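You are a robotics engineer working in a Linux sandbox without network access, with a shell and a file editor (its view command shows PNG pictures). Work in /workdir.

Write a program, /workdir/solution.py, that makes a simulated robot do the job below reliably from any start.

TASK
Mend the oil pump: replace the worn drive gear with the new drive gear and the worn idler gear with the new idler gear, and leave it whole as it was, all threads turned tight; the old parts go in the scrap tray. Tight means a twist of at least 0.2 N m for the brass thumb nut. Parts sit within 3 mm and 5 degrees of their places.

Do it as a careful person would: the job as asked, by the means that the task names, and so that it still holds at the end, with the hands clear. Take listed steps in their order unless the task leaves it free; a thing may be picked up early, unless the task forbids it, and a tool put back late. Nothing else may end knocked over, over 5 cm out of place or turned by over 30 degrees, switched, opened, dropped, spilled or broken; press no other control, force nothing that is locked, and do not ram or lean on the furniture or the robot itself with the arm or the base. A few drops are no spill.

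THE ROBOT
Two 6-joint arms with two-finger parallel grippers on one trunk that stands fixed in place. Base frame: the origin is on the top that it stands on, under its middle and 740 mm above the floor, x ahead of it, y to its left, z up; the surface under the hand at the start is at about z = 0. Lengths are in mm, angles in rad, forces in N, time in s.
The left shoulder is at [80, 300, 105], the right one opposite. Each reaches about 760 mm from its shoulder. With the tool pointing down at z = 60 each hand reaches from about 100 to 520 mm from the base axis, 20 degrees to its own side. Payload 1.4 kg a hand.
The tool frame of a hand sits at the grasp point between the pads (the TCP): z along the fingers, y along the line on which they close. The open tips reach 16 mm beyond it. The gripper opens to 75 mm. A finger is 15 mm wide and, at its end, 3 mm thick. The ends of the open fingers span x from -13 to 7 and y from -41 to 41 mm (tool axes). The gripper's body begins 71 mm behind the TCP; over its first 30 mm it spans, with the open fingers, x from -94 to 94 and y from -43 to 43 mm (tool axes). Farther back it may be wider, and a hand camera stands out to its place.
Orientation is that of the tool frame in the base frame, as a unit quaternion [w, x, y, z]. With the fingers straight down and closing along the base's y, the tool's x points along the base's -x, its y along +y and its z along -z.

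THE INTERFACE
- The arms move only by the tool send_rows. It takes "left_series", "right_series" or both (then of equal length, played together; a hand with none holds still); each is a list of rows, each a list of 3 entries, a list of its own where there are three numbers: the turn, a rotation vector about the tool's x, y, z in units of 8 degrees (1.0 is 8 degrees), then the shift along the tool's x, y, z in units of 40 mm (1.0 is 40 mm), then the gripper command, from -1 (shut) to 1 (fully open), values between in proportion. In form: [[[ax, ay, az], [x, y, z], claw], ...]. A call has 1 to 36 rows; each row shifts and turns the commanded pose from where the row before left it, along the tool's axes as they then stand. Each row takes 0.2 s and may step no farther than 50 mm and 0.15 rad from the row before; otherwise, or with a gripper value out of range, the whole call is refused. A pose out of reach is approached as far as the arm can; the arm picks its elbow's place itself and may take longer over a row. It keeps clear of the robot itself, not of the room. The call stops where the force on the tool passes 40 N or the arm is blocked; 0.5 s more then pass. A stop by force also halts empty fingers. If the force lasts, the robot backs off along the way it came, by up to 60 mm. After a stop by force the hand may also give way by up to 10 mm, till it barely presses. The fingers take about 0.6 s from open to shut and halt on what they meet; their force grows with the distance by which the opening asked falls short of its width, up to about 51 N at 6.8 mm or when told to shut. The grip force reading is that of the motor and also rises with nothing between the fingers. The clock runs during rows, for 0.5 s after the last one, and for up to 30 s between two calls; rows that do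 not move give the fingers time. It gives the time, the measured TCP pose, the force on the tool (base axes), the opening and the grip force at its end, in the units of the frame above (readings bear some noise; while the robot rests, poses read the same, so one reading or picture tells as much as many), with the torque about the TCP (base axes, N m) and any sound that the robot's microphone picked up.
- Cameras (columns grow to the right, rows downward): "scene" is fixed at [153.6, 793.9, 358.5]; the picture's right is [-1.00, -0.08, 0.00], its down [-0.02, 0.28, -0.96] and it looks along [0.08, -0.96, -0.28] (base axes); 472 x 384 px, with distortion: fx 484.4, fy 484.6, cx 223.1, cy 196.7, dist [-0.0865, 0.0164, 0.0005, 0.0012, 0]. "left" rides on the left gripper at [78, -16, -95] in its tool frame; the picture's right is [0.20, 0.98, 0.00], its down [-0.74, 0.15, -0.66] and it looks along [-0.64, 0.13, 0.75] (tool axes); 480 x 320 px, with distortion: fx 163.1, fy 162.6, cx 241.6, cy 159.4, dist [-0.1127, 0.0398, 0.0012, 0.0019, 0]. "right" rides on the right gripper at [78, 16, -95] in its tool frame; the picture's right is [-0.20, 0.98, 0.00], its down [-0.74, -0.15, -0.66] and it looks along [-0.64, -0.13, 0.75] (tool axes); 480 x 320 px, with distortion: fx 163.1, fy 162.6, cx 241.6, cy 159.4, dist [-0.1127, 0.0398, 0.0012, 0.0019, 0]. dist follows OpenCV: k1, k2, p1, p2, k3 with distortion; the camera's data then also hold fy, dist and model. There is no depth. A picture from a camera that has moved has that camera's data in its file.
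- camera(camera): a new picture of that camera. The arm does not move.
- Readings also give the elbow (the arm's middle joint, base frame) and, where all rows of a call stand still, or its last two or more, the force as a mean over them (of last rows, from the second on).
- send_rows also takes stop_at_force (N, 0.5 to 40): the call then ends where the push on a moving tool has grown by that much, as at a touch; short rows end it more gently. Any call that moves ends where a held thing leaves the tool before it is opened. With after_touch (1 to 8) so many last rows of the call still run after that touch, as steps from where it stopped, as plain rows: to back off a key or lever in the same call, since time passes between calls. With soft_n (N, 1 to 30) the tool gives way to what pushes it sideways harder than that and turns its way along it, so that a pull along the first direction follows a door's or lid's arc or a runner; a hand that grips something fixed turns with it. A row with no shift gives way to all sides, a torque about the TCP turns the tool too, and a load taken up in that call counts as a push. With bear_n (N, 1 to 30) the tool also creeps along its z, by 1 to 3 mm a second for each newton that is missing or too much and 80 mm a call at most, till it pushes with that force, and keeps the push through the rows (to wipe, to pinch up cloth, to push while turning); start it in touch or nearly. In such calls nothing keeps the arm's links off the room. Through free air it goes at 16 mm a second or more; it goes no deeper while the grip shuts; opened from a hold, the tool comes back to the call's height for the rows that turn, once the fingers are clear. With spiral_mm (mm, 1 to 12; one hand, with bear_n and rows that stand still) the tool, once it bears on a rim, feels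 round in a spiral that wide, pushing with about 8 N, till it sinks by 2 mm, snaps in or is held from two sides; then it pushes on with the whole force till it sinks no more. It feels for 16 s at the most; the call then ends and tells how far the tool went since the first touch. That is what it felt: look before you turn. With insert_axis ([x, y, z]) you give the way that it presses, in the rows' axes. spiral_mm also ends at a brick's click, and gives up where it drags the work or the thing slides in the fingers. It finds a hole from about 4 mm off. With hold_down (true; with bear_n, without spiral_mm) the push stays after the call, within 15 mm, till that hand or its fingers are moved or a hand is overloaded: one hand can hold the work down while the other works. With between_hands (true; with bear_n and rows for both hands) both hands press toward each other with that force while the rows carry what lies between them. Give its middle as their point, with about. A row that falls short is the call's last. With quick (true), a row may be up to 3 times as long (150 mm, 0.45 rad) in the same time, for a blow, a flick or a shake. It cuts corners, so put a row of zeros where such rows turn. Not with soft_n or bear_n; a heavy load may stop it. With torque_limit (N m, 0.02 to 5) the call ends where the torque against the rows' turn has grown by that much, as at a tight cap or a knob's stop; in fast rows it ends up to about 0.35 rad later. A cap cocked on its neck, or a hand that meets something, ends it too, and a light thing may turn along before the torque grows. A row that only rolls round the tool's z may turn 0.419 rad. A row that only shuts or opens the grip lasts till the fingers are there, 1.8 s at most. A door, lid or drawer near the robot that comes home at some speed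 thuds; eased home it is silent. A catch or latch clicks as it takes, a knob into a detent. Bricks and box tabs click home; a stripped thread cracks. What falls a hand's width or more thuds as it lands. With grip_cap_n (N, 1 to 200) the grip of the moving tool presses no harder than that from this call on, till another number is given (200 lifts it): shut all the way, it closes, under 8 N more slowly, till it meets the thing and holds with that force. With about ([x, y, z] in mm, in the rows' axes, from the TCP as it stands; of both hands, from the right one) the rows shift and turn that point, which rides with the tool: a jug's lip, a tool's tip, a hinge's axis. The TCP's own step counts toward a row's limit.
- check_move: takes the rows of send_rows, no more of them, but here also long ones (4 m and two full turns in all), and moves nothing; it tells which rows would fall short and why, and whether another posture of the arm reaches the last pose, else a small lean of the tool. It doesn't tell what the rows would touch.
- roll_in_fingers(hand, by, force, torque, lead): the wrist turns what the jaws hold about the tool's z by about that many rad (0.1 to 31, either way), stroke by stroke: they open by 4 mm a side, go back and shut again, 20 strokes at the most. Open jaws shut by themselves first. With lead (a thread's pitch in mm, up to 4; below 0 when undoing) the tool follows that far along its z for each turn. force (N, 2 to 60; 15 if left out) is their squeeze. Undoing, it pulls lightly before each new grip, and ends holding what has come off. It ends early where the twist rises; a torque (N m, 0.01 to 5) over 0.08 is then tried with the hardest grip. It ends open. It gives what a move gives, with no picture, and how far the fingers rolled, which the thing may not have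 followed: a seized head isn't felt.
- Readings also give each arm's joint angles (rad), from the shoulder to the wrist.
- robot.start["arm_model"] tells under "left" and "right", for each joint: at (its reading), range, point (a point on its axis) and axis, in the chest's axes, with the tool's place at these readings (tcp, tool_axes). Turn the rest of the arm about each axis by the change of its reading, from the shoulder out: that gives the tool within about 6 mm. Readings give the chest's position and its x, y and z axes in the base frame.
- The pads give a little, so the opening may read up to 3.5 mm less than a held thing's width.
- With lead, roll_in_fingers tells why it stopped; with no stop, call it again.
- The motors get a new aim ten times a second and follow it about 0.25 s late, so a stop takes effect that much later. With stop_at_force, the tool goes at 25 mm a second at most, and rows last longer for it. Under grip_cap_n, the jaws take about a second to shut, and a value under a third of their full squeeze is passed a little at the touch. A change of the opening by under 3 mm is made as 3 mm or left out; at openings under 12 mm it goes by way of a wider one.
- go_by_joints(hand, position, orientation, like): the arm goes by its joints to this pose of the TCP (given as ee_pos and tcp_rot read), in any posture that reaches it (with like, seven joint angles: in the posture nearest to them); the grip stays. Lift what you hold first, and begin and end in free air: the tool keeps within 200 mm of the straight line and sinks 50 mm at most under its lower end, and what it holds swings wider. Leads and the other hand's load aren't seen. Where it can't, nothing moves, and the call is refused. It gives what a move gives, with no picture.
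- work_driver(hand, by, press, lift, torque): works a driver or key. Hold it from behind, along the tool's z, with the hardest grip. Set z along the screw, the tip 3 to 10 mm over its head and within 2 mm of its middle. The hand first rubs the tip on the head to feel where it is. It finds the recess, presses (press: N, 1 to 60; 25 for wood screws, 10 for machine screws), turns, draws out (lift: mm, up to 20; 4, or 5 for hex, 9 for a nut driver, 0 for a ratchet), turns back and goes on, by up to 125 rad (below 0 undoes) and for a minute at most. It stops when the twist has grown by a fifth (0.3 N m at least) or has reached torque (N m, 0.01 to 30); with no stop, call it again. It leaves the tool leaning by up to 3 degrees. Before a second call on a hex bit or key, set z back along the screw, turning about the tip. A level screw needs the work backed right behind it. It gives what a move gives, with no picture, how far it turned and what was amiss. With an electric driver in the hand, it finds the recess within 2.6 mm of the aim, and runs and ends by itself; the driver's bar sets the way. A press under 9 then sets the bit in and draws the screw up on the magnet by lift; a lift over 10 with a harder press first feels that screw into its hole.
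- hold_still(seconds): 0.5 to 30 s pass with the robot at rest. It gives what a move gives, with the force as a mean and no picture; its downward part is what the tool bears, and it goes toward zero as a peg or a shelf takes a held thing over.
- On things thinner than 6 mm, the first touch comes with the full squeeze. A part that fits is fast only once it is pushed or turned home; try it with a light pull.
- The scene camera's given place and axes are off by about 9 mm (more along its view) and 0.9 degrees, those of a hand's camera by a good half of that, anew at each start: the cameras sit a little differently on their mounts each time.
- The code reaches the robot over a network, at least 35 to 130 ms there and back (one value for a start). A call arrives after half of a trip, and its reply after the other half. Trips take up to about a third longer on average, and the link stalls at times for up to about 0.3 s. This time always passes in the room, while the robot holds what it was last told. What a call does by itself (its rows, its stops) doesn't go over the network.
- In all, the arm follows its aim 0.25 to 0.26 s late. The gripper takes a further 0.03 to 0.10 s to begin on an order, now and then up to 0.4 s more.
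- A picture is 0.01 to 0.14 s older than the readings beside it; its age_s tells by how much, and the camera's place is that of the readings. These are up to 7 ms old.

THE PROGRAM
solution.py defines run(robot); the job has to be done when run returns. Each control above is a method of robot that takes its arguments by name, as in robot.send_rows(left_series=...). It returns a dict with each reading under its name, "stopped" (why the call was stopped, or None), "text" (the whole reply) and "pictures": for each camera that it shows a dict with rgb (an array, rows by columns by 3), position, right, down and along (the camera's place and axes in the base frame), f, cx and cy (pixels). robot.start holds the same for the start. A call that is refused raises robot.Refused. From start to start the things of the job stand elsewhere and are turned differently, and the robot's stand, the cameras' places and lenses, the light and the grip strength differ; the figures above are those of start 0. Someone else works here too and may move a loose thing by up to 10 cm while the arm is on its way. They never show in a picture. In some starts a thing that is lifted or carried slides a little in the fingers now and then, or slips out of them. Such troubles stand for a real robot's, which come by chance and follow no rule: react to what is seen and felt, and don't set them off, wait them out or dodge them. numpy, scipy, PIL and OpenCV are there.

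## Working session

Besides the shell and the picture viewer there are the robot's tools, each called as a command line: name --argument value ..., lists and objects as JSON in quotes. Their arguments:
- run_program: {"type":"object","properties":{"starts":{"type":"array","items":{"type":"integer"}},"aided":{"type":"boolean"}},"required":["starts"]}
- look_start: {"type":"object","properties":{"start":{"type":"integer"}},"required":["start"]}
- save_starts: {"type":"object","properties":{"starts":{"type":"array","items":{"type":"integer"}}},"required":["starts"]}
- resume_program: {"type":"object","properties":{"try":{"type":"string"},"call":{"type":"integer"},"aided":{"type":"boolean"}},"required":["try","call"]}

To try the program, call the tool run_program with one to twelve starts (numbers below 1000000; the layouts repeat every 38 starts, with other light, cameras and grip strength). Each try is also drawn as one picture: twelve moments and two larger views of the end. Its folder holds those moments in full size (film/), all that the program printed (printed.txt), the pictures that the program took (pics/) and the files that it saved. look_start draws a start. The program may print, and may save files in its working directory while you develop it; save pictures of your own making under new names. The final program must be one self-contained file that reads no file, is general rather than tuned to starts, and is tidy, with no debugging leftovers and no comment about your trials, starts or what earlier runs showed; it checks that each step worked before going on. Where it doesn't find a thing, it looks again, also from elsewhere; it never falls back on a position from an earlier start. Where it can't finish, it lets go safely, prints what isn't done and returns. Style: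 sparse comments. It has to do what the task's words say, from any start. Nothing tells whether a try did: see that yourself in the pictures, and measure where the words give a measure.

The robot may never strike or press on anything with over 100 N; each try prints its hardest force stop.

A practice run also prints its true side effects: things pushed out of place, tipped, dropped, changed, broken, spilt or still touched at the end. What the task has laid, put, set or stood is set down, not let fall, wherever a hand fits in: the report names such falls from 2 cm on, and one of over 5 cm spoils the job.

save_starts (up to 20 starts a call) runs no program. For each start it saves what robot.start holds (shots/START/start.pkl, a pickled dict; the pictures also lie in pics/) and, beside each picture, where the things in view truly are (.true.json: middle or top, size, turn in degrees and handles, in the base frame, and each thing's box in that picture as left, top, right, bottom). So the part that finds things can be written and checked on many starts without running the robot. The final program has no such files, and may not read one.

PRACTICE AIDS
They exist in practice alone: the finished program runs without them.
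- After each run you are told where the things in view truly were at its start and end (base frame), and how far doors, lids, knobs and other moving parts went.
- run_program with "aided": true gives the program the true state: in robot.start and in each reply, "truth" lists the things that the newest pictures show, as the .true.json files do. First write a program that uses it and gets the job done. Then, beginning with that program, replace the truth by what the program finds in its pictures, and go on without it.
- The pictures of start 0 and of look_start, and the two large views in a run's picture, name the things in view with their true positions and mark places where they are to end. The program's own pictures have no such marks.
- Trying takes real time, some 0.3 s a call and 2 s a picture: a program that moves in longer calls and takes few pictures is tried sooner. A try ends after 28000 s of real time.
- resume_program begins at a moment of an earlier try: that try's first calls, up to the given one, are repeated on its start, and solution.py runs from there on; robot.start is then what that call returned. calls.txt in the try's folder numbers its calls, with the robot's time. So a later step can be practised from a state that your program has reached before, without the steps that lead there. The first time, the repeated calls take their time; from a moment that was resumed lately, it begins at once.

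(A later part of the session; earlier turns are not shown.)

```bash
cd /workdir && ls && wc -l src/*.py && cat src/j_job.py
```

```text
exp
pics
runs
shots
solution.py
src
src_034
start0
tools
view
   111 src/a_geometry.py
   230 src/b_vision.py
   183 src/c_shapes.py
   340 src/d_arm.py
   147 src/e_parts.py
   240 src/f_search.py
   192 src/g_shop.py
   173 src/h_finding.py
   197 src/i_handling.py
   371 src/j_job.py
  2184 total


# ---------------------------------------------------------------- the job

TURNING = BY_RIM._replace(opening=41.0)


class Job(Handling):
    """The steps of the repair, each tried again after a mishap."""

    TRIES = 6

    def __init__(self, robot):
        super().__init__(robot)
        self.nuts = [Thing("thumb nut", "nut", yellow, frame([0, y, NUT_SEAT])) for y in STUDS]
        self.cover = Thing("cover", "cover", grey, frame([0, 0, DECK]))
        self.worn, self.new = ([Thing(f"{state} {kind} gear", kind, hue, frame([0, y, GEAR_SEAT]))
                                for kind, y in BORES.items()] for state, hue in (("worn", rusty), ("new", grey)))
        self.things += [*self.nuts, self.cover, *self.worn, *self.new]

    def steps(self):
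        return ([("find the pump, the tray and the new gears", self.take_stock, None)]
                + [("unscrew a thumb nut", self.unscrew, nut) for nut in self.nuts]
                + [("take the cover off", self.uncover, self.cover)]
                + [(f"scrap the {gear.name}", self.scrap, gear) for gear in self.worn]
                + [(f"fit the {gear.name}", self.fit_gear, gear) for gear in self.new]
                + [("put the cover on", self.fit_cover, self.cover)]
                + [("screw a thumb nut tight", self.screw_on, nut) for nut in self.nuts]
                + [("see that the pump is whole", self.inspect, None)])

    def work(self):
        steps = self.steps()
        while steps and self.attempt(*steps[0]):
            steps.pop(0)
        self.attempt("clear the hands", self.withdraw, None)
        print("Not done: " + "; ".join(step[0] for step in steps) if steps else "The pump is mended.")

    def attempt(self, title, step, thing):
        for again in range(self.TRIES):
            try:
                if again:
                    self.recover()
                step(thing)
                return True
            except (Trouble, self.robot.Refused) as trouble:
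                print(f"Trying to {title}: {trouble}")
                if isinstance(trouble, Missing):
                    break
        return False

    def recover(self):
        """Frees the working hand: it sets down what it holds, and rises."""
        arm = self.active
        if arm and self.held_by(arm):
            self.park(arm)
        elif arm:
            arm.grip(min(max(arm.width + 14, arm.opening), OPEN))
            arm.move(shifted(arm.pose, max(130 - arm.pose[2, 3], 0) * UP), 10)

    def withdraw(self, _):
        self.recover()
        if self.active:
            self.cross(self.active, self.home(self.active))

    def inspect(self, _):
        self.check_down([self.cover, *self.nuts], self.look_at(self.survey.pose[:3, 3] + DECK * UP, 3, 170))

    def check_down(self, things, shots):
        """Goes on only if the shots show these things down in their places in the pump."""
        for shot in shots:
            self.sight_pump(shot, *things)
        for thing in things:
            fit = fit_edges(thing.pose, [view_of(shot, thing.parts, self.shapes(thing)) for shot in shots],
                            spread_of([1, 1, 3], 1.5))
            if fit.support < 0.4 or norm(gap(self.survey.pose @ thing.seat, fit.pose)[:3]) > 2.5:
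                thing.set(fit.pose, self.survey)
                raise Trouble(f"the {thing.name} is not down in its place")

    def take_stock(self, _):
        if not self.survey:
            for arm in self.arms:
                self.must(arm, arm.move(pointing([250, arm.chain.foot[1], 160], 0, -0.1)))
            for arm in self.arms:
                self.use(arm)
                if arm.find_mount() < 0.6:
                    print(f"The {arm.side} camera shows its fingers poorly.")
            shots = self.look_round()
            self.survey = survey_pump(self.arms, shots)
            if not self.survey:
                raise Trouble("cannot find the pump")
            for thing in (*self.nuts, self.cover, *self.worn):
                thing.set(self.survey.pose @ thing.seat, self.survey)
            self.fixtures += [shape for pose in find_leaflet(shots) for shape in placed(LEAFLET, pose)]
            self.plain = (in_all(shots, 2, texture) < 0.45) & (in_all(shots, 2, colour) < 0.5)
            self.busy = blobs(in_all(shots, 15, texture), 14)
            self.search([self.tray], shots)
            self.search(self.new, shots)
        for things in ([self.tray], self.new):
            if any(thing.lost for thing in things):
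                self.find(*(thing for thing in things if thing.lost))
        self.sort_gears()

    def sort_gears(self):
        """Swaps the new gears' names if their shafts show that they were mixed up."""
        drive, idler = self.new
        long = [gear.signs[0].max() - gear.signs[1].max() for gear in self.new]
        mixed = long[0] < max(long[1], -0.1) and self.survey not in (drive.anchor, idler.anchor)
        if mixed:
            for key in ("anchor", "local", "lost", "hold", "origin"):
                vars(drive)[key], vars(idler)[key] = vars(idler)[key], vars(drive)[key]
            drive.signs, idler.signs = np.zeros((2, 2, 2))
        return mixed

    def cleared(self, thing):
        """Whether a thing is out of the pump. If it has come to lie on the pump, it is first moved away."""
        for _ in range(4):
            if thing.lost:
                self.find(thing)
            if thing.anchor is self.survey or not self.on_pump(thing):
                return thing.anchor is not self.survey
            self.improve(thing, self.arms)
        raise Trouble(f"cannot get the {thing.name} off the pump")

    # ------------------------------------------------------------ nuts

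    def strokes(self, arm, nut):
        """The widest range of headings through which an arm can turn a nut on its stud."""
        seat, shapes = self.survey.pose @ nut.seat, self.shapes(nut)
        headings = arm.bearing(seat[:3, 3]) + np.arange(-2.2, 2.3, 0.2)
        costs = [self.cost(arm, [nut.tool(Grasp(arm, heading, 0, TURNING), seat, z) for z in (1, 16)],
                           TURNING.opening, shapes) for heading in headings]
        runs = [[heading for heading, _ in run] for fine, run in
                itertools.groupby(zip(headings, costs), lambda pair: pair[1] < 4) if fine]
        run = max(runs, key=len, default=[0.0])
        spare = max(run[-1] - run[0] - 3.6, 0) / 2
        return run[0] + spare, run[-1] - spare

    def arc(self, arm, nut, start, end, rise=0.0, rate=0.35):
        """Joint readings that roll the hand about a nut on its stud, from one heading to another."""
        path = [None]
        for share in np.linspace(0, 1, int(abs(end - start) / rate) + 2)[1:]:
            grasp = Grasp(arm, start + share * (end - start), 0, TURNING)
            path.append(arm.solve(nut.tool(grasp, back=share * rise), path[-1]))
        return path[1:]

    def regrip(self, arm, nut, start, end, closed=0.0):
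        path = self.arc(arm, nut, start, end, rate=0.4)
        self.must(arm, arm.follow([TURNING.opening, *path, path[-1], closed], ease=False, quick=True))
        if abs(arm.width - TURNING.width + 0.5) > 3.5:
            raise Trouble("the fingers did not close on the nut")

    def comes_off(self, arm):
        """A light pull on the nut in the fingers."""
        before = arm.pose
        self.must(arm, arm.press([shifted(before, 8 * UP)], 4))
        return arm.pose[2, 3] - before[2, 3] > 2.8

    def unscrew(self, nut):
        if self.cleared(nut):
            return
        ranges = {arm: self.strokes(arm, nut) for arm in self.arms}
        arm = max(self.arms, key=lambda each: np.ptp(ranges[each]) - each.reach(nut.pose[:3, 3]) / 150)
        low, high = ranges[arm]
        if high - low < 0.7:
            raise Trouble("no room to turn the nut")
        self.close_on(nut, Grasp(arm, (low + high) / 2, 0.0, TURNING))
        start, rise = (low + high) / 2, PITCH / (2 * np.pi)
        while nut.local[2, 3] < NUT_SEAT + 16:
            self.must(arm, arm.follow(self.arc(arm, nut, start, high, (high - start) * rise), quick=True))
            nut.local = shifted(nut.local, (high - start) * rise * UP)
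            if nut.local[2, 3] > NUT_SEAT + 5.5 and self.comes_off(arm):
                nut.local = shifted(nut.local, 6 * UP)
                self.lift(arm, nut, 18)
                return self.park(arm)
            start = low
            nut.local[2, 3] = min(nut.local[2, 3], STUD_TOP - 1.5)
            self.regrip(arm, nut, high, low)
        raise Trouble("the nut does not come off")

    def start_nut(self, nut):
        """Sets a nut on its stud and turns it till the thread holds. Returns the arm."""
        def after(arm, held):
            return 6 - np.ptp(self.strokes(arm, nut)) if np.ptp(self.strokes(arm, nut)) > 1.5 else np.inf

        arm = self.fetch(nut, after, (0.0,))
        low, high = self.strokes(arm, nut)

        def tool(z, heading=high, shift=0):
            yaw = yaw_of(pointing([0, 0, 0], heading) @ nut.local)
            return upright(apply(self.survey.pose, [0, nut.seat[1, 3], z]) + shift, yaw) @ inv(nut.local)

        self.travel(arm, tool(118))
        self.look_over(arm)
        arm.relax()
        for _ in range(4):
            self.must(arm, arm.move(tool(107), 8))
            self.look_over(arm)
            shift = arm.settle(tool(100), 0.7, nut.local[:3, 3])
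            self.must(arm, arm.press([tool(91, high, shift)]))
            path = [arm.q]
            for heading in np.linspace(high, low, int((high - low) / 0.14) + 2)[1:]:
                path.append(arm.solve(tool(91.5, heading, shift), path[-1]))
            self.must(arm, arm.follow(path[1:], ease=False))
            if not self.comes_off(arm):
                arm.load = 0.0
                nut.set(self.survey.pose @ frame([0, nut.seat[1, 3], STUD_TOP - 2 - PITCH * (high - low) / 6.3]), self.survey)
                arm.relax()
                return arm
            self.must(arm, arm.move(tool(107, low), 8))
        raise Trouble("the nut does not take the thread")

    def screw_on(self, nut):
        if nut.lost:
            self.find(nut)
        if nut.anchor is self.survey:
            arm = max(self.arms, key=lambda each: np.ptp(self.strokes(each, nut)))
            low, high = self.strokes(arm, nut)
            self.close_on(nut, Grasp(arm, low, 0.0, TURNING))
        else:
            arm = self.start_nut(nut)
            low, high = self.strokes(arm, nut)
        sink = PITCH * (high - low) / (2 * np.pi)
        for _ in range(int(12 / sink)):
            self.regrip(arm, nut, low, high, TURNING.width - 4.5)  # so light that the pads slip once the nut is down
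            self.must(arm, arm.follow(self.arc(arm, nut, high, low, -sink, 0.25), ease=False, quick=True))
            nut.local[2, 3] = max(nut.local[2, 3] - sink, NUT_SEAT)
            if arm.twist > 0.2 and self.tighten(arm, nut, low, min(low + 1.5, high)):
                return
        raise Trouble("the nut does not come tight")

    def tighten(self, arm, nut, low, high):
        """Turns a nut on in small steps till the twist is well over what is asked."""
        self.regrip(arm, nut, low, high)
        twists = []
        for q in self.arc(arm, nut, high, low, rate=0.1):
            self.must(arm, arm.follow([q], ease=False))
            twists.append(arm.twist)
            if twists[-1] > 0.45 or len(twists) > 3 and min(twists[-4:]) > 0.33:
                arm.grip(TURNING.opening)
                self.must(arm, arm.move(shifted(arm.pose, 25 * UP), 8))
                nut.local = nut.seat.copy()
                return True
        return False

    # ------------------------------------------------------------ cover and gears

    def look_over(self, arm):
        self.sight_held(self.sight_pump(arm.look()))

    def over_seat(self, thing):
        """A held thing's pose from its seat."""
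        return inv(self.survey.pose @ thing.seat) @ thing.pose

    def seated(self, thing):
        """Whether a thing is in its place in the pump. Looks for it if it is lost."""
        if thing.lost:
            self.find(thing)
        return thing.anchor is self.survey and norm(self.over_seat(thing)[:3, 3]) < 2.5

    def uncover(self, cover):
        if not self.cleared(cover):
            self.park(self.fetch(cover, lambda arm, held: self.placing(cover, arm, held, 0.0, [arm])[0]))

    def scrap(self, gear):
        def placing(arm, held):
            options, shapes = [], self.shapes(gear)
            axes = turned_to(held, 0.0 if tilt_of(DOWN @ held[:3, :3]) < 0.5 else np.pi / 2)
            heading = np.arctan2(*(axes @ held[:3, :3].T)[1::-1, 1]) - np.pi / 2
            for x, y, turn in itertools.product((-30, 30), (-18, 18), (-0.8, 0, 0.8)):
                place = apply(self.tray.pose, [x, y, 4])
                pose = gear.resting(place, spin(arm.bearing(place) + turn - heading) @ axes)
                room = clearance(np.c_[apply(pose, gear.cloud), 0 * gear.cloud[:, 0]],
                                 [shape for other in self.worn if other.anchor is self.tray for shape in other.shapes])
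                wall = (np.abs(apply(inv(self.tray.pose) @ pose, gear.cloud)[:, :2]) - (62, 52)).max()
                cost = self.cost(arm, [pose @ inv(held)], 54 if axes[2, 2] < 0.9 else 35, shapes)
                options.append((cost + (40 - room) / 5 + max(wall, 0), pose))
            return cheapest(options)

        if self.tray.lost:
            self.find(self.tray)
        if gear.lost:
            self.find(gear)
        if gear.anchor is not self.tray:
            arm = self.fetch(gear, lambda arm, held: placing(arm, held)[0], any_way_up=True)
            pose = placing(arm, gear.local)[1]
            if pose is not None:
                self.travel(arm, shifted(pose @ inv(gear.local), 80 * UP))
                self.sight(arm, self.tray, 10)
            self.put(arm, placing(arm, gear.local)[1], self.tray)

    def fit_gear(self, gear):
        """Puts a gear in tipped, so that one side of the pocket's rim guides it, with its teeth in the other's gaps."""
        out = np.array([0, np.sign(gear.seat[1, 3]), 0])
        mates = [yaw_of(other.local) for other in self.new if other.anchor is self.survey and other is not gear]
        phase = TOOTH / 2 - sum(mates)

        def tool(held, yaw, z, aside=0.0, tip=0.0):
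            face = frame([0, gear.seat[1, 3], DECK + z] + aside * out, rot(np.cross(UP, out) * tip) @ spin(yaw))
            return self.survey.pose @ face @ frame(-STUB * UP) @ inv(held)

        def best_yaw(arm, held):
            ways = [(yaw, [tool(held, yaw, 6, -4, 0.105), tool(held, yaw, -10), tool(held, yaw, -20)])
                    for yaw in phase + TOOTH * np.arange(10)]
            return min((self.cost(arm, way, BY_SHAFT.opening, self.shapes(gear)), yaw) for yaw, way in ways)

        if self.seated(gear):
            return
        arm = self.fetch(gear, lambda arm, held: best_yaw(arm, held)[0])
        if self.sort_gears():
            raise Trouble("this is the other gear")
        yaw, shift = best_yaw(arm, gear.local)[1], np.zeros(3)

        def at(*place):
            return shifted(tool(gear.local, yaw + twist, *place), shift)

        twist = 0.0
        self.travel(arm, at(55))
        self.look_over(arm)
        self.must(arm, arm.move(at(25), 10))
        arm.relax()
        self.look_over(arm)
        for twist in (0.0, 0.0, 0.08, -0.08, 0.16, -0.16, 0.3):
            shift = np.zeros(3)
            self.must(arm, arm.move(at(14, -4, 0.105), 6))
            self.look_over(arm)
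            shift = arm.settle(at(6, -4, 0.105), 1.2, apply(gear.local, STUB * UP)) * [1, 1, 0.5]
            self.must(arm, arm.press([at(-2.5, -4, 0.105)]))
            self.must(arm, arm.press([at(-3.5, 4, 0.105)], 1.5))
            self.must(arm, arm.press([at(-10, 1.5)], 1.5))
            if self.over_seat(gear)[2, 3] < 20:
                self.must(arm, arm.press([at(-31)], 3))
            arm.relax()
            if self.over_seat(gear)[2, 3] < 3:
                self.look_over(arm)
                turned = yaw_of(self.over_seat(gear))
                self.let_go(arm, self.survey, 30)
                gear.local = gear.seat @ upright([0, 0, 0], turned)
                return
            self.must(arm, arm.move(at(8), 4))
        raise Trouble(f"the {gear.name} does not go in")

    def fit_cover(self, cover):
        def tool(held, z):
            return self.survey.pose @ frame(z * UP) @ inv(held)

        def after(arm, held):
            return self.cost(arm, [tool(held, z) for z in (DECK + 3, 108)], OPEN, self.shapes(cover))

        if self.seated(cover):
            return
        arm = self.fetch(cover, after)
        self.travel(arm, tool(cover.local, 125))
        self.look_over(arm)
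        arm.relax()
        for _ in range(6):
            self.must(arm, arm.move(tool(cover.local, 113), 5))
            self.look_over(arm)
            shift = arm.settle(tool(cover.local, 106), 0.7, cover.local[:3, 3])
            self.must(arm, arm.press([shifted(tool(cover.local, 90), shift)]))
            if self.over_seat(cover)[2, 3] < 25:
                self.must(arm, arm.press([shifted(tool(cover.local, DECK - 6), shift)], 3))
            arm.relax()
            if self.over_seat(cover)[2, 3] < 8:  # the fingertips may reach the housing first
                self.let_go(arm, self.survey, 45)
                cover.local = cover.seat.copy()
                return self.check_down([cover], [arm.look()])
        raise Trouble("the cover does not go on")


def run(robot):
    Job(robot).work()
```

```bash
cd /workdir && cat src/i_handling.py
```

```text
# ---------------------------------------------------------------- taking and putting

LEANS = (0.0, 0.2, 0.4)
ANY_LEAN = (0.0, 0.3, -0.3, 0.6, -0.6, 0.7, 0.8)


def turned_to(held, tilt):
    """The axes of a held thing once the tool leans from straight down just so far that the thing has this tilt."""
    axes = DOWN @ held[:3, :3]
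    return rot(unit(np.cross(axes[:, 2], UP) + [0, 1e-6, 0]) * (tilt_of(axes) - tilt)) @ axes


def cheapest(options):
    """The pair (cost, choice) of least cost; the choice is None if all are endless."""
    return min([(np.inf, None), *options], key=by_score)


class Handling(Finding):
    """Takes loose things up and sets them down."""

    def grasp_cost(self, thing, pose, grasp, backs=(3, 22)):
        tool = thing.tool(grasp, pose)
        if clearance(carried(tool, hand_balls(grasp.hold.width + 4)), placed(thing.parts, pose)) < 0:
            return np.inf
        tools = [shifted(thing.tool(grasp, pose, back), max(-thing.floor(pose), 0) * UP) for back in backs]
        cost = self.cost(grasp.arm, tools, grasp.hold.opening, self.shapes(thing))
        if cost < np.inf:
            cost += 4 * sum(arm is grasp.arm and norm(gap(tool, failed)[3:]) < 0.4 for arm, failed in thing.failed)
            cost += 5 * self.screened(apply(pose, thing.cloud[::4]), tool @ grasp.arm.mount)
        return cost + abs(grasp.lean) + 2 * abs(grasp.roll) + 0.4 * grasp.rise

    def grasps(self, thing, pose, arms, leans, hold, dodges=((0, 0),)):
        """The ways (cost, grasp) to take a thing at a pose, best first."""
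        found = []
        for way in itertools.product(arms, thing.turns(pose), leans):
            best = np.inf, None
            for grasp in (Grasp(*way, hold, *dodge) for dodge in dodges):
                if best[0] > 3 + abs(grasp.lean):
                    best = cheapest([best, (self.grasp_cost(thing, pose, grasp), grasp)])
            found.append(best)
        return sorted((pair for pair in found if pair[1]), key=by_score)

    def choose(self, thing, leans, hold, after):
        """The grasp that suits best, with after(arm, the thing's pose in the tool) as the cost of what follows."""
        best, tried = (np.inf, None), set()
        dodges = list(itertools.product((0, 0.35, -0.35, 0.7, -0.7) if thing.lies(thing.pose) else [0],
                                        (0, 4, 7) if thing.tilted else [0]))
        for cost, grasp in self.grasps(thing, thing.pose, self.arms, leans, hold, dodges):
            sort = grasp.arm, grasp.lean, grasp.turn * (len(thing.turns(thing.pose)) == 2)
            if sort not in tried and cost < best[0] - 0.5:
                tried.add(sort)
                best = cheapest([best, (cost + after(grasp.arm, inv(thing.tool(grasp)) @ thing.pose), grasp)])
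        return best[1]

    def close_on(self, thing, grasp):
        """Brings the open fingers round a thing, looking on the way, and shuts them."""
        arm = grasp.arm
        thing.failed.append((arm, thing.tool(grasp)))
        self.travel(arm, thing.tool(grasp, back=45))
        arm.grip(grasp.hold.opening)
        self.sight(arm, thing, 8)
        if self.grasp_cost(thing, thing.pose, grasp, [7]) == np.inf:
            raise Trouble(f"the {thing.name} needs another grasp")
        arm.relax()
        self.must(arm, arm.move(thing.tool(grasp, back=24), 8))
        self.sight(arm, thing, 4)
        for slack in np.array([1, 1.3, 1.8]) * (1.5 if thing.tilted else 1):
            arm.settle(thing.tool(grasp), (1.5 if thing.anchor is self.survey else 1.2) * slack, PINCH)
            self.sight(arm, thing, 2)
            if (np.abs(apply(inv(arm.pose) @ thing.tool(grasp), PINCH) - PINCH) < np.array([2, 3, 2.5]) * slack).all():
                break
        else:
            raise Trouble(f"cannot bring the fingers round the {thing.name}")
        self.must(arm, arm.grip(0.0))
        if abs(arm.width - grasp.hold.width + 0.5) > 3.5:
            self.miss(thing, f"the fingers did not close on the {thing.name}")
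        thing.hold, thing.failed = grasp.hold, []

    def lift(self, arm, thing, height):
        """Lifts the thing that the fingers have closed on."""
        thing.origin, anchor, held = thing.pose, thing.anchor, inv(arm.pose) @ thing.pose
        held[1, 3] -= apply(held, thing.hold.height * UP)[1]
        thing.set(arm.pose @ held, arm)
        arm.load, thing.misses = thing.weight, []
        done = arm.move(shifted(arm.pose, height * UP), 5)
        self.must(arm, True)
        if not done or thing.pose[2, 3] - thing.origin[2, 3] < height - 9:
            self.let_go(arm, anchor, 30)
            raise Trouble(f"the {thing.name} is stuck")
        self.sight_held(arm.look())

    def take(self, thing, grasp):
        height = max(36, DECK + 8 - thing.floor(thing.pose)) if self.on_pump(thing) else 36 + 6 * thing.tilted
        self.close_on(thing, grasp)
        self.lift(grasp.arm, thing, height)
        return grasp.arm

    def fetch(self, thing, after, leans=LEANS, any_way_up=False):
        """Takes a thing up with a grasp that suits what follows. If there is none, rights it or hands it over."""
        for _ in range(7):
            if thing.lost:
                self.find(thing)
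            if thing.tilted:
                grasp = any_way_up and self.choose(thing, ANY_LEAN[:5], thing.holds[-1], after)
            else:
                grasp = self.choose(thing, leans, thing.holds[0], after)
            if grasp:
                return self.take(thing, grasp)
            standing = upright(thing.pose[:3, 3])
            helds = [inv(thing.tool(Grasp(None, 0, lean, thing.holds[0]), standing)) @ standing for lean in leans]
            self.improve(thing, [arm for arm in self.arms if any(after(arm, held) < np.inf for held in helds)], leans)
        raise Trouble(f"cannot get the {thing.name} ready")

    def improve(self, thing, takers, leans=LEANS):
        """Moves a thing to where it is better for the takers: more upright, or else turned, or nearer."""
        plans = [(LEANS, 0.0, takers)]
        if thing.tilted:
            plans = [(ANY_LEAN, stage, arms) for stage in rad(thing.stages)
                     for arms in ([takers, self.arms] if len(takers) == 1 and stage < 0.5 else [self.arms])]
        for first, stage, arms in plans:
            def then(pose):
                if stage < 0.5:
                    pose = upright(pose[:3, 3] * [1, 1, 0], yaw_of(pose))
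                ways = self.grasps(thing, pose, arms, leans[:2] if stage < 0.5 else (0.7,), thing.holds[0])
                return ways[0][0] if ways else np.inf if stage < 0.5 else 20

            def placing(arm, held):
                return self.placing(thing, arm, held, stage, [arm] + [each for each in arms if arm not in arms], then)

            grasp = self.choose(thing, first, thing.holds[-1 if stage else 0], lambda arm, held: placing(arm, held)[0])
            if grasp:
                arm = self.take(thing, grasp)
                return self.put(arm, placing(arm, thing.local)[1])
        self.miss(thing, f"cannot reach the {thing.name}")

    def placing(self, thing, arm, held, tilt, arms, then=lambda pose: 0.0):
        """The cost and the pose of the best way to set a held thing down on the bench at a tilt."""
        axes = turned_to(held, tilt)
        tool = thing.resting(np.zeros(3), axes) @ inv(held)
        if (carried(tool, hand_balls(OPEN)) @ [0, 0, 1, -1]).min() < 0:
            return np.inf, None
        (spots, space), shapes, best = self.spots(thing, arms), self.shapes(thing), (np.inf, None)
        opening = min(thing.holds[-1].opening + 12, OPEN)
        for rank, spot in enumerate(spots):
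            options = []
            for turn in np.arange(-1.8, 1.9, 0.45):
                yaw = arm.bearing(spot) + turn + np.pi / 2 - np.arctan2(*tool[1::-1, 1])
                pose = thing.resting(spot, spin(yaw) @ axes)
                cells = ((apply(pose, thing.cloud) - BENCH[0, 0])[:, :2] / CELL).round().astype(int)
                free = space[tuple(cells.clip(0, np.array(space.shape) - 1).T)].min()
                tools = [shifted(pose @ inv(held), z * UP) for z in (1, 30)]
                if free > 6:
                    options.append((self.cost(arm, tools, opening, shapes) + 20 / free + 0.2 * rank, pose))
            for cost, pose in sorted(options, key=by_score)[:4]:
                if cost < best[0] - 1:
                    best = cheapest([best, (cost + then(pose), pose)])
            if best[0] < np.inf and rank >= 2:
                break
        return best

    def park(self, arm):
        """Sets the held thing down on the bench, upright if the grasp allows, or else back where it was."""
        thing = self.held_by(arm)
        poses = (self.placing(thing, arm, thing.local, tilt, [arm])[1] for tilt in rad(thing.stages))
        self.put(arm, next((pose for pose in poses if pose is not None), thing.origin))

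    def put(self, arm, pose, anchor=None):
        """Sets the held thing down at a pose, feeling for what it is to stand on."""
        thing = self.held_by(arm)
        if pose is None:
            raise Trouble(f"no place to set the {thing.name} down")

        def tool(rise):
            return shifted(pose @ inv(thing.local), rise * UP)

        self.plain &= apart(pose[:3, 3]) > 6
        self.travel(arm, tool(36))
        self.sight_held(arm.look())
        self.must(arm, arm.move(tool(10), 8))
        for depth in (8, 14, 20, 26):
            self.must(arm, arm.press([tool(-depth)], 3))
            if thing.pose[2, 3] - pose[2, 3] + depth > 5:
                break
        self.let_go(arm, anchor, 40)
        if not thing.tilted:
            self.sight(arm, thing, 4)
        elif anchor is None:
            thing.lose()

    def let_go(self, arm, anchor, rise):
        thing, arm.load = self.held_by(arm), 0.0
        arm.relax()
        thing.set(thing.pose, anchor)
        arm.grip(min(thing.hold.opening + 12 * (anchor is None), OPEN))
        self.must(arm, arm.move(shifted(arm.pose, rise * UP), 6))
```

```bash
cd /workdir && cat src/g_shop.py src/h_finding.py
```

```text
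# ---------------------------------------------------------------- the workplace, and moving about in it

VANTAGES = [(200, 300, -60), (210, 300, 0), (220, 250, 55), (230, 170, 100), (190, 110, 150), (260, 90, 25)]


class Workplace:
    """Knows where things are, and takes the hands from place to place without touching them."""

    def __init__(self, robot):
        self.robot = robot
        self.arms = [Arm(robot, side) for side in SIDES]
        self.survey, self.fixtures = None, list(POLE)
        self.plain = self.busy = None
        self.tray = Thing("scrap tray", "tray", red)
        self.things, self.active = [self.tray], None

    def held_by(self, arm):
        return next((thing for thing in self.things if thing.anchor is arm), None)

    def shapes(self, *but):
        """Everything that is known, as (shape, pose)."""
        loose = [shape for thing in self.things if thing not in but and not thing.lost for shape in thing.shapes]
        return self.fixtures + loose + (placed(PUMP, self.survey.pose) if self.survey and "pump" not in but else [])

    def other(self, arm):
        return self.arms[1 - self.arms.index(arm)]

    def room(self, arm, q, balls, shapes):
        """The least distance from balls that ride on the tool to shapes, the bench and the robot itself."""
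        true, read = carried(arm.pose_at(q), balls), carried(arm.chain.pose(q), balls)
        least = min((true[:, 2] - true[:, 3]).min(), clearance(true, shapes))
        other = self.other(arm)
        for body, near in ((arm.links(q - arm.errors, 3) + [0, 0, 0, 14], read[balls[:, 3] < 40]),
                           (np.vstack([other.links(self.home(other)) + [0, 0, 0, 25], MAST]), read[balls[:, 3] > 4])):
            least = min(least, (cdist(near[:, :3], body[:, :3]) - near[:, 3:] - body[:, 3]).min())
        return least

    def cost(self, arm, poses, opening, shapes):
        """How awkward tool poses are for an arm; endless where it can't take them or would touch something."""
        costs, q = [], None
        for pose in poses:
            q = arm.solve(pose, q)
            miss = gap(arm.pose_at(q), pose)
            if norm(miss[:3]) > 1.5 or norm(miss[3:]) > 0.015 or arm.reach(pose[:3, 3]) < 130:
                return np.inf
            room = self.room(arm, q, hand_balls(opening), shapes)
            if room < 1:
                return np.inf
            spare = np.abs(q - arm.chain.limits).min()
            costs.append(12 / (room + 3) + 0.04 / spare + 0.1 * q[5] ** 2 + (arm.reach(pose[:3, 3]) / 400) ** 2)
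        return np.mean(costs)

    @lru_cache
    def home(self, arm):
        outward = np.sign(arm.chain.foot[1]) * rad(45)
        return arm.solve(pointing(arm.chain.foot + spin(outward) @ [180, 0, 170], outward))

    def use(self, arm):
        """Sends the other arm out of this one's way."""
        if self.active is not None and self.active is not arm:
            self.cross(self.active, self.home(self.active))
        self.active = arm

    def travel(self, arm, goal):
        self.use(arm)
        self.cross(arm, arm.solve(goal))

    def cross(self, arm, end):
        """Goes up, across and down to joint readings, high enough to clear things that may have been moved."""
        held = self.held_by(arm)
        balls, shapes = hand_balls(round(arm.width)), self.shapes(held)
        if held:
            balls = np.vstack([balls, np.c_[apply(held.local, held.cloud), np.zeros(len(held.cloud))]])

        def shunted(q, floor, reach):
            if reach is None:
                return np.r_[self.home(arm)[:5], q[5]]
            pose = arm.pose_at(q)
            out = (pose[:3, 3] - arm.chain.foot) * [1, 1, 0]
            by = UP * max(floor - carried(pose, balls)[:, 2].min(), 0) - unit(out) * max(norm(out) - reach, 0)
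            return arm.solve(shifted(pose, by), q)

        def route(floor, reach):
            corners = [shunted(arm.q, floor, np.inf), shunted(arm.q, floor, reach),
                       shunted(end, floor, reach), shunted(end, floor, np.inf)]
            path = [q for a, b in zip(corners, corners[1:]) for q in arm.sweep(a, b, 15)]
            return min(self.room(arm, q, balls, shapes) for q in path), corners

        step = gap(arm.pose, arm.pose_at(end))
        floors = ([0] if norm(step[:2]) < 30 and norm(step[3:]) < 0.3 else []) + [85, 105, 125, 145]
        best = -np.inf, None
        for reach, floor in itertools.product((np.inf, 320, 240, None), floors):
            best = max(best, route(floor, reach), key=by_score)
            if best[0] > 15:
                break
        room, corners = best
        if room < np.clip(self.room(arm, arm.q, balls, shapes) - 2, -12, 0):
            raise Trouble("no free way for the " + arm.side + " hand")
        path = arm.line(arm.q, corners[0], 25) + corners[:1]
        path += [q for a, b in zip(corners, corners[1:]) if np.abs(a - b).max() > 0.002 for q in arm.sweep(a, b, 40)]
        self.must(arm, arm.follow(path + corners[-1:] + arm.line(corners[-1], end, 25), learn=True))

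    def must(self, arm, done):
        """Goes on only if a move was done and what the hand held is still in it."""
        thing, why = self.held_by(arm), arm.reply["stopped"]
        if thing and why:
            arm.grip(0.0)
        if thing and arm.width < thing.hold.width - 6:
            thing.lose()
            arm.load = 0.0
            raise Trouble(f"the {thing.name} slipped out")
        if not done:
            raise Trouble(f"the {arm.side} arm was stopped: {why or 'out of reach'}")

    def shoot(self, arm):
        """A shot that also knows where the robot hides the bench."""
        shot = arm.look()
        balls = [carried(each.pose, hand_balls(round(each.width))) for each in self.arms]
        shot.free = shot.uncovered(np.vstack(balls + [each.links(each.q) for each in self.arms]))
        return shot

    def look_round(self, aside=0.0):
        """Shots of the whole bench by both hands."""
        shots = []
        for arm in self.arms:
            self.use(arm)
            side = np.sign(arm.chain.foot[1])
            arm.grip(OPEN)
            for x, y, heading in VANTAGES:
                goal = pointing([x, side * y, 160], -side * (rad(heading) - aside), -0.1)
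                self.travel(arm, goal)
                shots.append(self.shoot(arm))
        return shots

    def screened(self, points, camera):
        """The share of the points that the pump hides from a camera."""
        return hidden(points, camera[:3, 3], HOUSING, self.survey.pose).mean()

    def look_at(self, point, count, height=110, aside=0.0):
        """Shots from several sides of what rests at a point."""
        options, shapes, height = [], self.shapes(), max(height, point[2] + 80)
        stands = [(-70, 0, -0.1), (-30, 0, 0), (10, 0, 0), (30, 25, 0), (50, 0, 0.25), (110, 15, 0.2), (170, 25, 0.2)]
        for arm, (back, z, lean), turn in itertools.product(self.arms, stands, np.arange(-1.6, 1.7, 0.4)):
            heading = arm.bearing(point) + turn + aside / 2
            pose = pointing(point * [1, 1, 0] + spin(heading) @ [-back, 0, height + z], heading, lean)
            cost = self.cost(arm, [pose, shifted(pose, -12 * UP)], OPEN, shapes)
            if cost < np.inf:
                camera, round_it = pose @ arm.mount, point + np.c_[disc(16)[::6], np.full(8, 22)]
                sight = camera[:3, 3] - point
                cost += norm(sight) / 60 + 4 * self.screened(round_it, camera) + 6 * max(unit(sight)[2] - 0.8, 0)
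                options.append([cost + 0.3 * (arm is not self.active), arm, unit(sight), pose])
        shots = []
        while options and len(shots) < count:
            _, arm, sight, pose = options.pop(np.argmin([option[0] for option in options]))
            with suppress(Trouble):
                self.travel(arm, pose)
                arm.grip(OPEN)
                shots.append(self.shoot(arm))
            for option in options:
                option[0] += 3 * max(1 - norm(option[2] - sight) / 0.6, 0) + 2 * (option[1] is not arm)
        return shots

    def known(self, shapes):
        """The bench's cells under the robot and these shapes."""
        bases = (np.abs(BENCH[..., 0] - 60) < 50) & (np.abs(np.abs(BENCH[..., 1]) - 300) < 115)
        return bases | footprint(shapes, 5)

    def deck(self):
        """The bench's cells under the pump's housing."""
        return footprint(placed(COVER, self.survey.pose), 6)

    def levels(self):
        """The height of what a thing would rest on at each cell."""
        tray = footprint([] if self.tray.lost else self.tray.shapes)
        covered = any(thing.kind == "cover" and thing.anchor is self.survey for thing in self.things)
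        return np.select([self.deck(), footprint(placed(PUMP[:1], self.survey.pose)), tray], [DECK + 14 * covered, 8, 4])

    def on_pump(self, thing):
        """Whether a thing is on the pump's housing or hard by it."""
        return (footprint(thing.shapes, 8) & self.deck()).any()

    def spots(self, thing, arms):
        """Free places on the bench for a thing that suit these arms, best first."""
        space = room_round(~self.plain | self.known(self.shapes(thing)))
        radius = 50 if thing.kind == "cover" else 18
        reach = np.array([arm.reach(BENCH) for arm in arms])
        score = (space - radius).clip(None, 45) - 0.13 * apart(self.survey.pose[:3, 3])
        score -= 0.4 * (np.abs(reach - 260) - 50).clip(0).sum(0) + 0.6 * (130 - BENCH[..., 0]).clip(0)
        score -= 1000 * (space < min(radius + 12, 40))
        return [BENCH[cell] for cell in peaks(score, 8, 30) if score[cell] > -500], space


# ---------------------------------------------------------------- keeping track of things

SURE = 0.08


class Finding(Workplace):
    """Corrects what is known by looking, and searches for what is lost."""

    def sight_pump(self, shot, *but):
        """Corrects an arm's readings by a shot of the pump."""
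        fitted = [thing for thing in self.things if thing.anchor is self.survey and thing.kind not in GEARS
                  and thing not in but]
        parts = PUMP + [shape for thing in fitted for shape in placed(thing.parts, thing.local)]
        self.survey.sight(shot, parts, self.shapes("pump", *fitted))
        return shot

    def sight(self, arm, thing, doubt):
        """Corrects a thing's pose by a look at it."""
        shot = arm.look()
        if thing.anchor is self.survey or self.on_pump(thing):
            self.sight_pump(shot)
        if thing.anchor is self.survey:
            return
        view = view_of(shot, thing.parts, self.shapes(thing))
        if len(view[1](thing.pose)) < 40:
            return
        best = -np.inf, None
        for turn in np.arange(3 if thing.kind in GEARS else 1) * TOOTH / 3:
            if best[0] < thing.like + 0.15:
                pose = fit_resting(thing.pose @ upright([0, 0, 0], turn), view, doubt).pose
                best = max(best, (likeness(pose, view), pose), key=by_score)
        if best[0] < thing.like:
            self.miss(thing, f"the {thing.name} is not where it was")
        thing.set(best[1], thing.anchor)
        self.check_way_up(thing, shot)

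    def check_way_up(self, thing, shot):
        thing.signs += shaft_signs(thing, thing.pose, shot, self.shapes(thing))
        if speak_against(thing.signs, 0.25):
            thing.set(thing.overturned(thing.pose), thing.anchor)
            thing.signs = thing.signs[:, ::-1]
            raise Trouble(f"the {thing.name} is the other way round")

    def sight_held(self, shot):
        """Corrects a held thing's pose in the fingers."""
        thing = self.held_by(shot.arm)
        self.must(shot.arm, True)
        view, axes = view_of(shot, thing.parts, self.shapes(thing)), np.kron(np.eye(2), shot.tool[:3, :3])
        spread = axes @ spread_of([1.2, 0.5, 0.8], [0.5, 1.2, 1.5]) @ axes.T
        pose = fit_edges(thing.pose, [view], spread, (3, 2, 1.5, 1.5)).pose
        best = likeness(pose, view), pose
        if best[0] < thing.like + 0.3:
            for tip in (0, -0.15, 0.15):
                guess = slide(nudged(thing.pose, axes @ [0, 0, 0, 0, tip, 0]), view, 8)
                pose = fit_edges(guess, [view], axes @ spread_of([2, 0.7, 3], [1, 5, 3]) @ axes.T).pose
                best = max(best, (likeness(pose, view) - 0.08, pose), key=by_score)
        if best[0] > thing.like:
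            thing.set(best[1], shot.arm)
        if thing.kind == "nut":
            self.check_way_up(thing, shot)

    def miss(self, thing, why):
        thing.lose()
        raise Trouble(why)

    def find(self, *wanted):
        """Looks for lost things: round where the first was last seen, if anywhere, then all over the bench."""
        last = wanted[0].place * [1, 1, 0] if wanted[0].pose[:3, 3].any() else None
        for aside in (0.0, 0.4, -0.4, 0.2):
            if last is not None and self.was_over_pump(wanted[0]):
                self.search_pump(wanted[0], last)
            if last is not None and wanted[0].lost:
                self.search(wanted, self.look_at(last, 4, 150, aside), last)
            if any(thing.lost for thing in wanted):
                self.search(wanted, self.look_round(aside), last)
            if not any(thing.lost for thing in wanted):
                return
        raise Missing("cannot find the " + " or the ".join(thing.name for thing in wanted if thing.lost))

    def was_over_pump(self, thing):
        return norm((thing.place - self.survey.pose[:3, 3])[:2]) < 130 and thing.place[2] > 45

    def alike(self, thing):
        """The other things, not lost, that look much the same."""
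        return [other for other in self.things if other.hue is thing.hue and other is not thing and not other.lost
                and (other.kind in GEARS) == (thing.kind in GEARS)]

    def taken(self, thing):
        """The bench's cells at which there is no need to look for a thing."""
        taken = self.known([shape for shape in self.shapes(self.tray) if shape[0] is not PLATE])
        return taken & ~(self.deck() & self.was_over_pump(thing)) | footprint(
            [shape for other in self.alike(thing) for shape in other.shapes if other.anchor is not self.survey])

    def promise(self, thing, shots):
        """A map of the bench that is high where the shots show something like a thing."""
        radius, weight = {"nut": (12, 1), "cover": (40, 2)}.get(thing.kind, (14, 1))
        z, housing = self.levels() + thing.middle[2], placed(PUMP[1:], self.survey.pose)
        hue = 1 - in_all(shots, z, colour, housing) if thing.hue is grey else in_all(shots, z, thing.hue, housing)
        share = in_all(shots, z, texture, housing) * hue * ~self.taken(thing)
        return weight * (blobs(share, radius) - 0.7 * blobs(share, 2.8 * radius))

    def search(self, wanted, shots, last=None):
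        """Takes a close look at each place where the shots show something like a wanted thing."""
        sought = next(thing for thing in wanted if thing.lost)
        if len(shots) < 2:
            return
        if sought is self.tray:
            return self.search_tray(shots)
        score = self.promise(sought, shots)
        score *= (np.min([arm.reach(BENCH) for arm in self.arms], 0) < 540) & (BENCH[..., 0] > -45)
        rank, finds = score.copy(), []
        if last is not None:
            rank *= (1 - 0.6 * self.busy * ~self.deck()) / (1 + (apart(last) / 150) ** 2)
        for place in sought.misses:
            rank *= np.where(apart(place) < 20, 0.4, 1)
        for cell in peaks(rank, 5, 40):
            missing = [thing for thing in wanted if thing.lost]
            if missing and score[cell] > 0.1 and not self.taken(missing[0])[cell]:
                sought.misses.append(BENCH[cell])
                finds += self.identify(missing, BENCH[cell] + self.levels()[cell] * UP)
                self.accept(finds, SURE)
        self.accept(finds, 0.0)

    def identify(self, wanted, place):
        """What a close look at a place may show: (likeness to spare, thing, pose, signs of its shaft)."""
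        thing, shots, others, finds = wanted[0], self.look_at(place, 3), self.shapes(), []
        if len(shots) < 2:
            return finds
        for shot in shots if norm((place - self.survey.pose[:3, 3])[:2]) < 110 else ():
            self.sight_pump(shot)
        score = self.promise(thing, shots) * (apart(place) < 35)
        cell, = peaks(score, 1, 0)
        rivals = [other.place for other in self.alike(thing) if other.anchor is not self.survey]
        for tilts in thing.tilts if score[cell] > 0.05 else ():
            poses = recognise(thing, BENCH[cell] + self.levels()[cell] * UP, shots, others, tilts, rivals)
            finds += [judge(each, poses, shots, others) for each in wanted]
            if max(row[0] for row in finds) > SURE:
                break
        return finds

    def accept(self, finds, least):
        for spare, thing, pose, signs in sorted(finds, key=lambda row: -row[0]):
            if spare > least and thing.lost and not self.mistaken(thing, pose):
                inside = not self.tray.lost and (
                    np.abs(apply(inv(self.tray.pose) @ pose, thing.middle) - 15 * UP) < (62, 52, 25)).all()
                thing.set(pose, self.tray if inside else None)
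                thing.signs, thing.misses = signs, thing.misses[:-1]

    def search_tray(self, shots):
        for pose in slabs(shots, 15, red, 150, 130)[:1]:
            self.tray.set(pose)
            for shot in self.look_at(pose[:3, 3], 1, 135):
                view = view_of(shot, TRAY, self.shapes(self.tray))
                fits = [fit_resting(pose @ upright([0, 0, 0], turn), view, 10) for turn in (0, np.pi / 2)]
                self.tray.set(max(fits, key=lambda fit: fit.support).pose)

    def search_pump(self, thing, near):
        """Looks whether a thing has come to rest in a pocket or on a stud."""
        middle = (near + self.survey.pose[:3, 3]) / 2 + DECK * UP
        views = [view_of(self.sight_pump(shot), thing.parts, self.shapes()) for shot in self.look_at(middle, 2, 150)]
        best = thing.like + 0.1, None
        for (y, z), yaw in itertools.product(thing.perches, np.arange(4 if thing.kind in GEARS else 1) * TOOTH / 4):
            pose = fit_edges(self.survey.pose @ upright([0, y, z], yaw), views, spread_of([0.7, 0.7, 4], [2, 2, 5])).pose
            if views and not self.mistaken(thing, pose):
                best = max(best, (np.mean([likeness(pose, view) for view in views]), pose), key=by_score)
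        if best[1] is not None:
            thing.set(best[1], self.survey)

    def mistaken(self, thing, pose):
        """Whether a known thing that looks much the same is at that pose."""
        return any(norm((other.place - apply(pose, thing.middle)) * [1, 1, 0.8]) < 24 for other in self.alike(thing))
```

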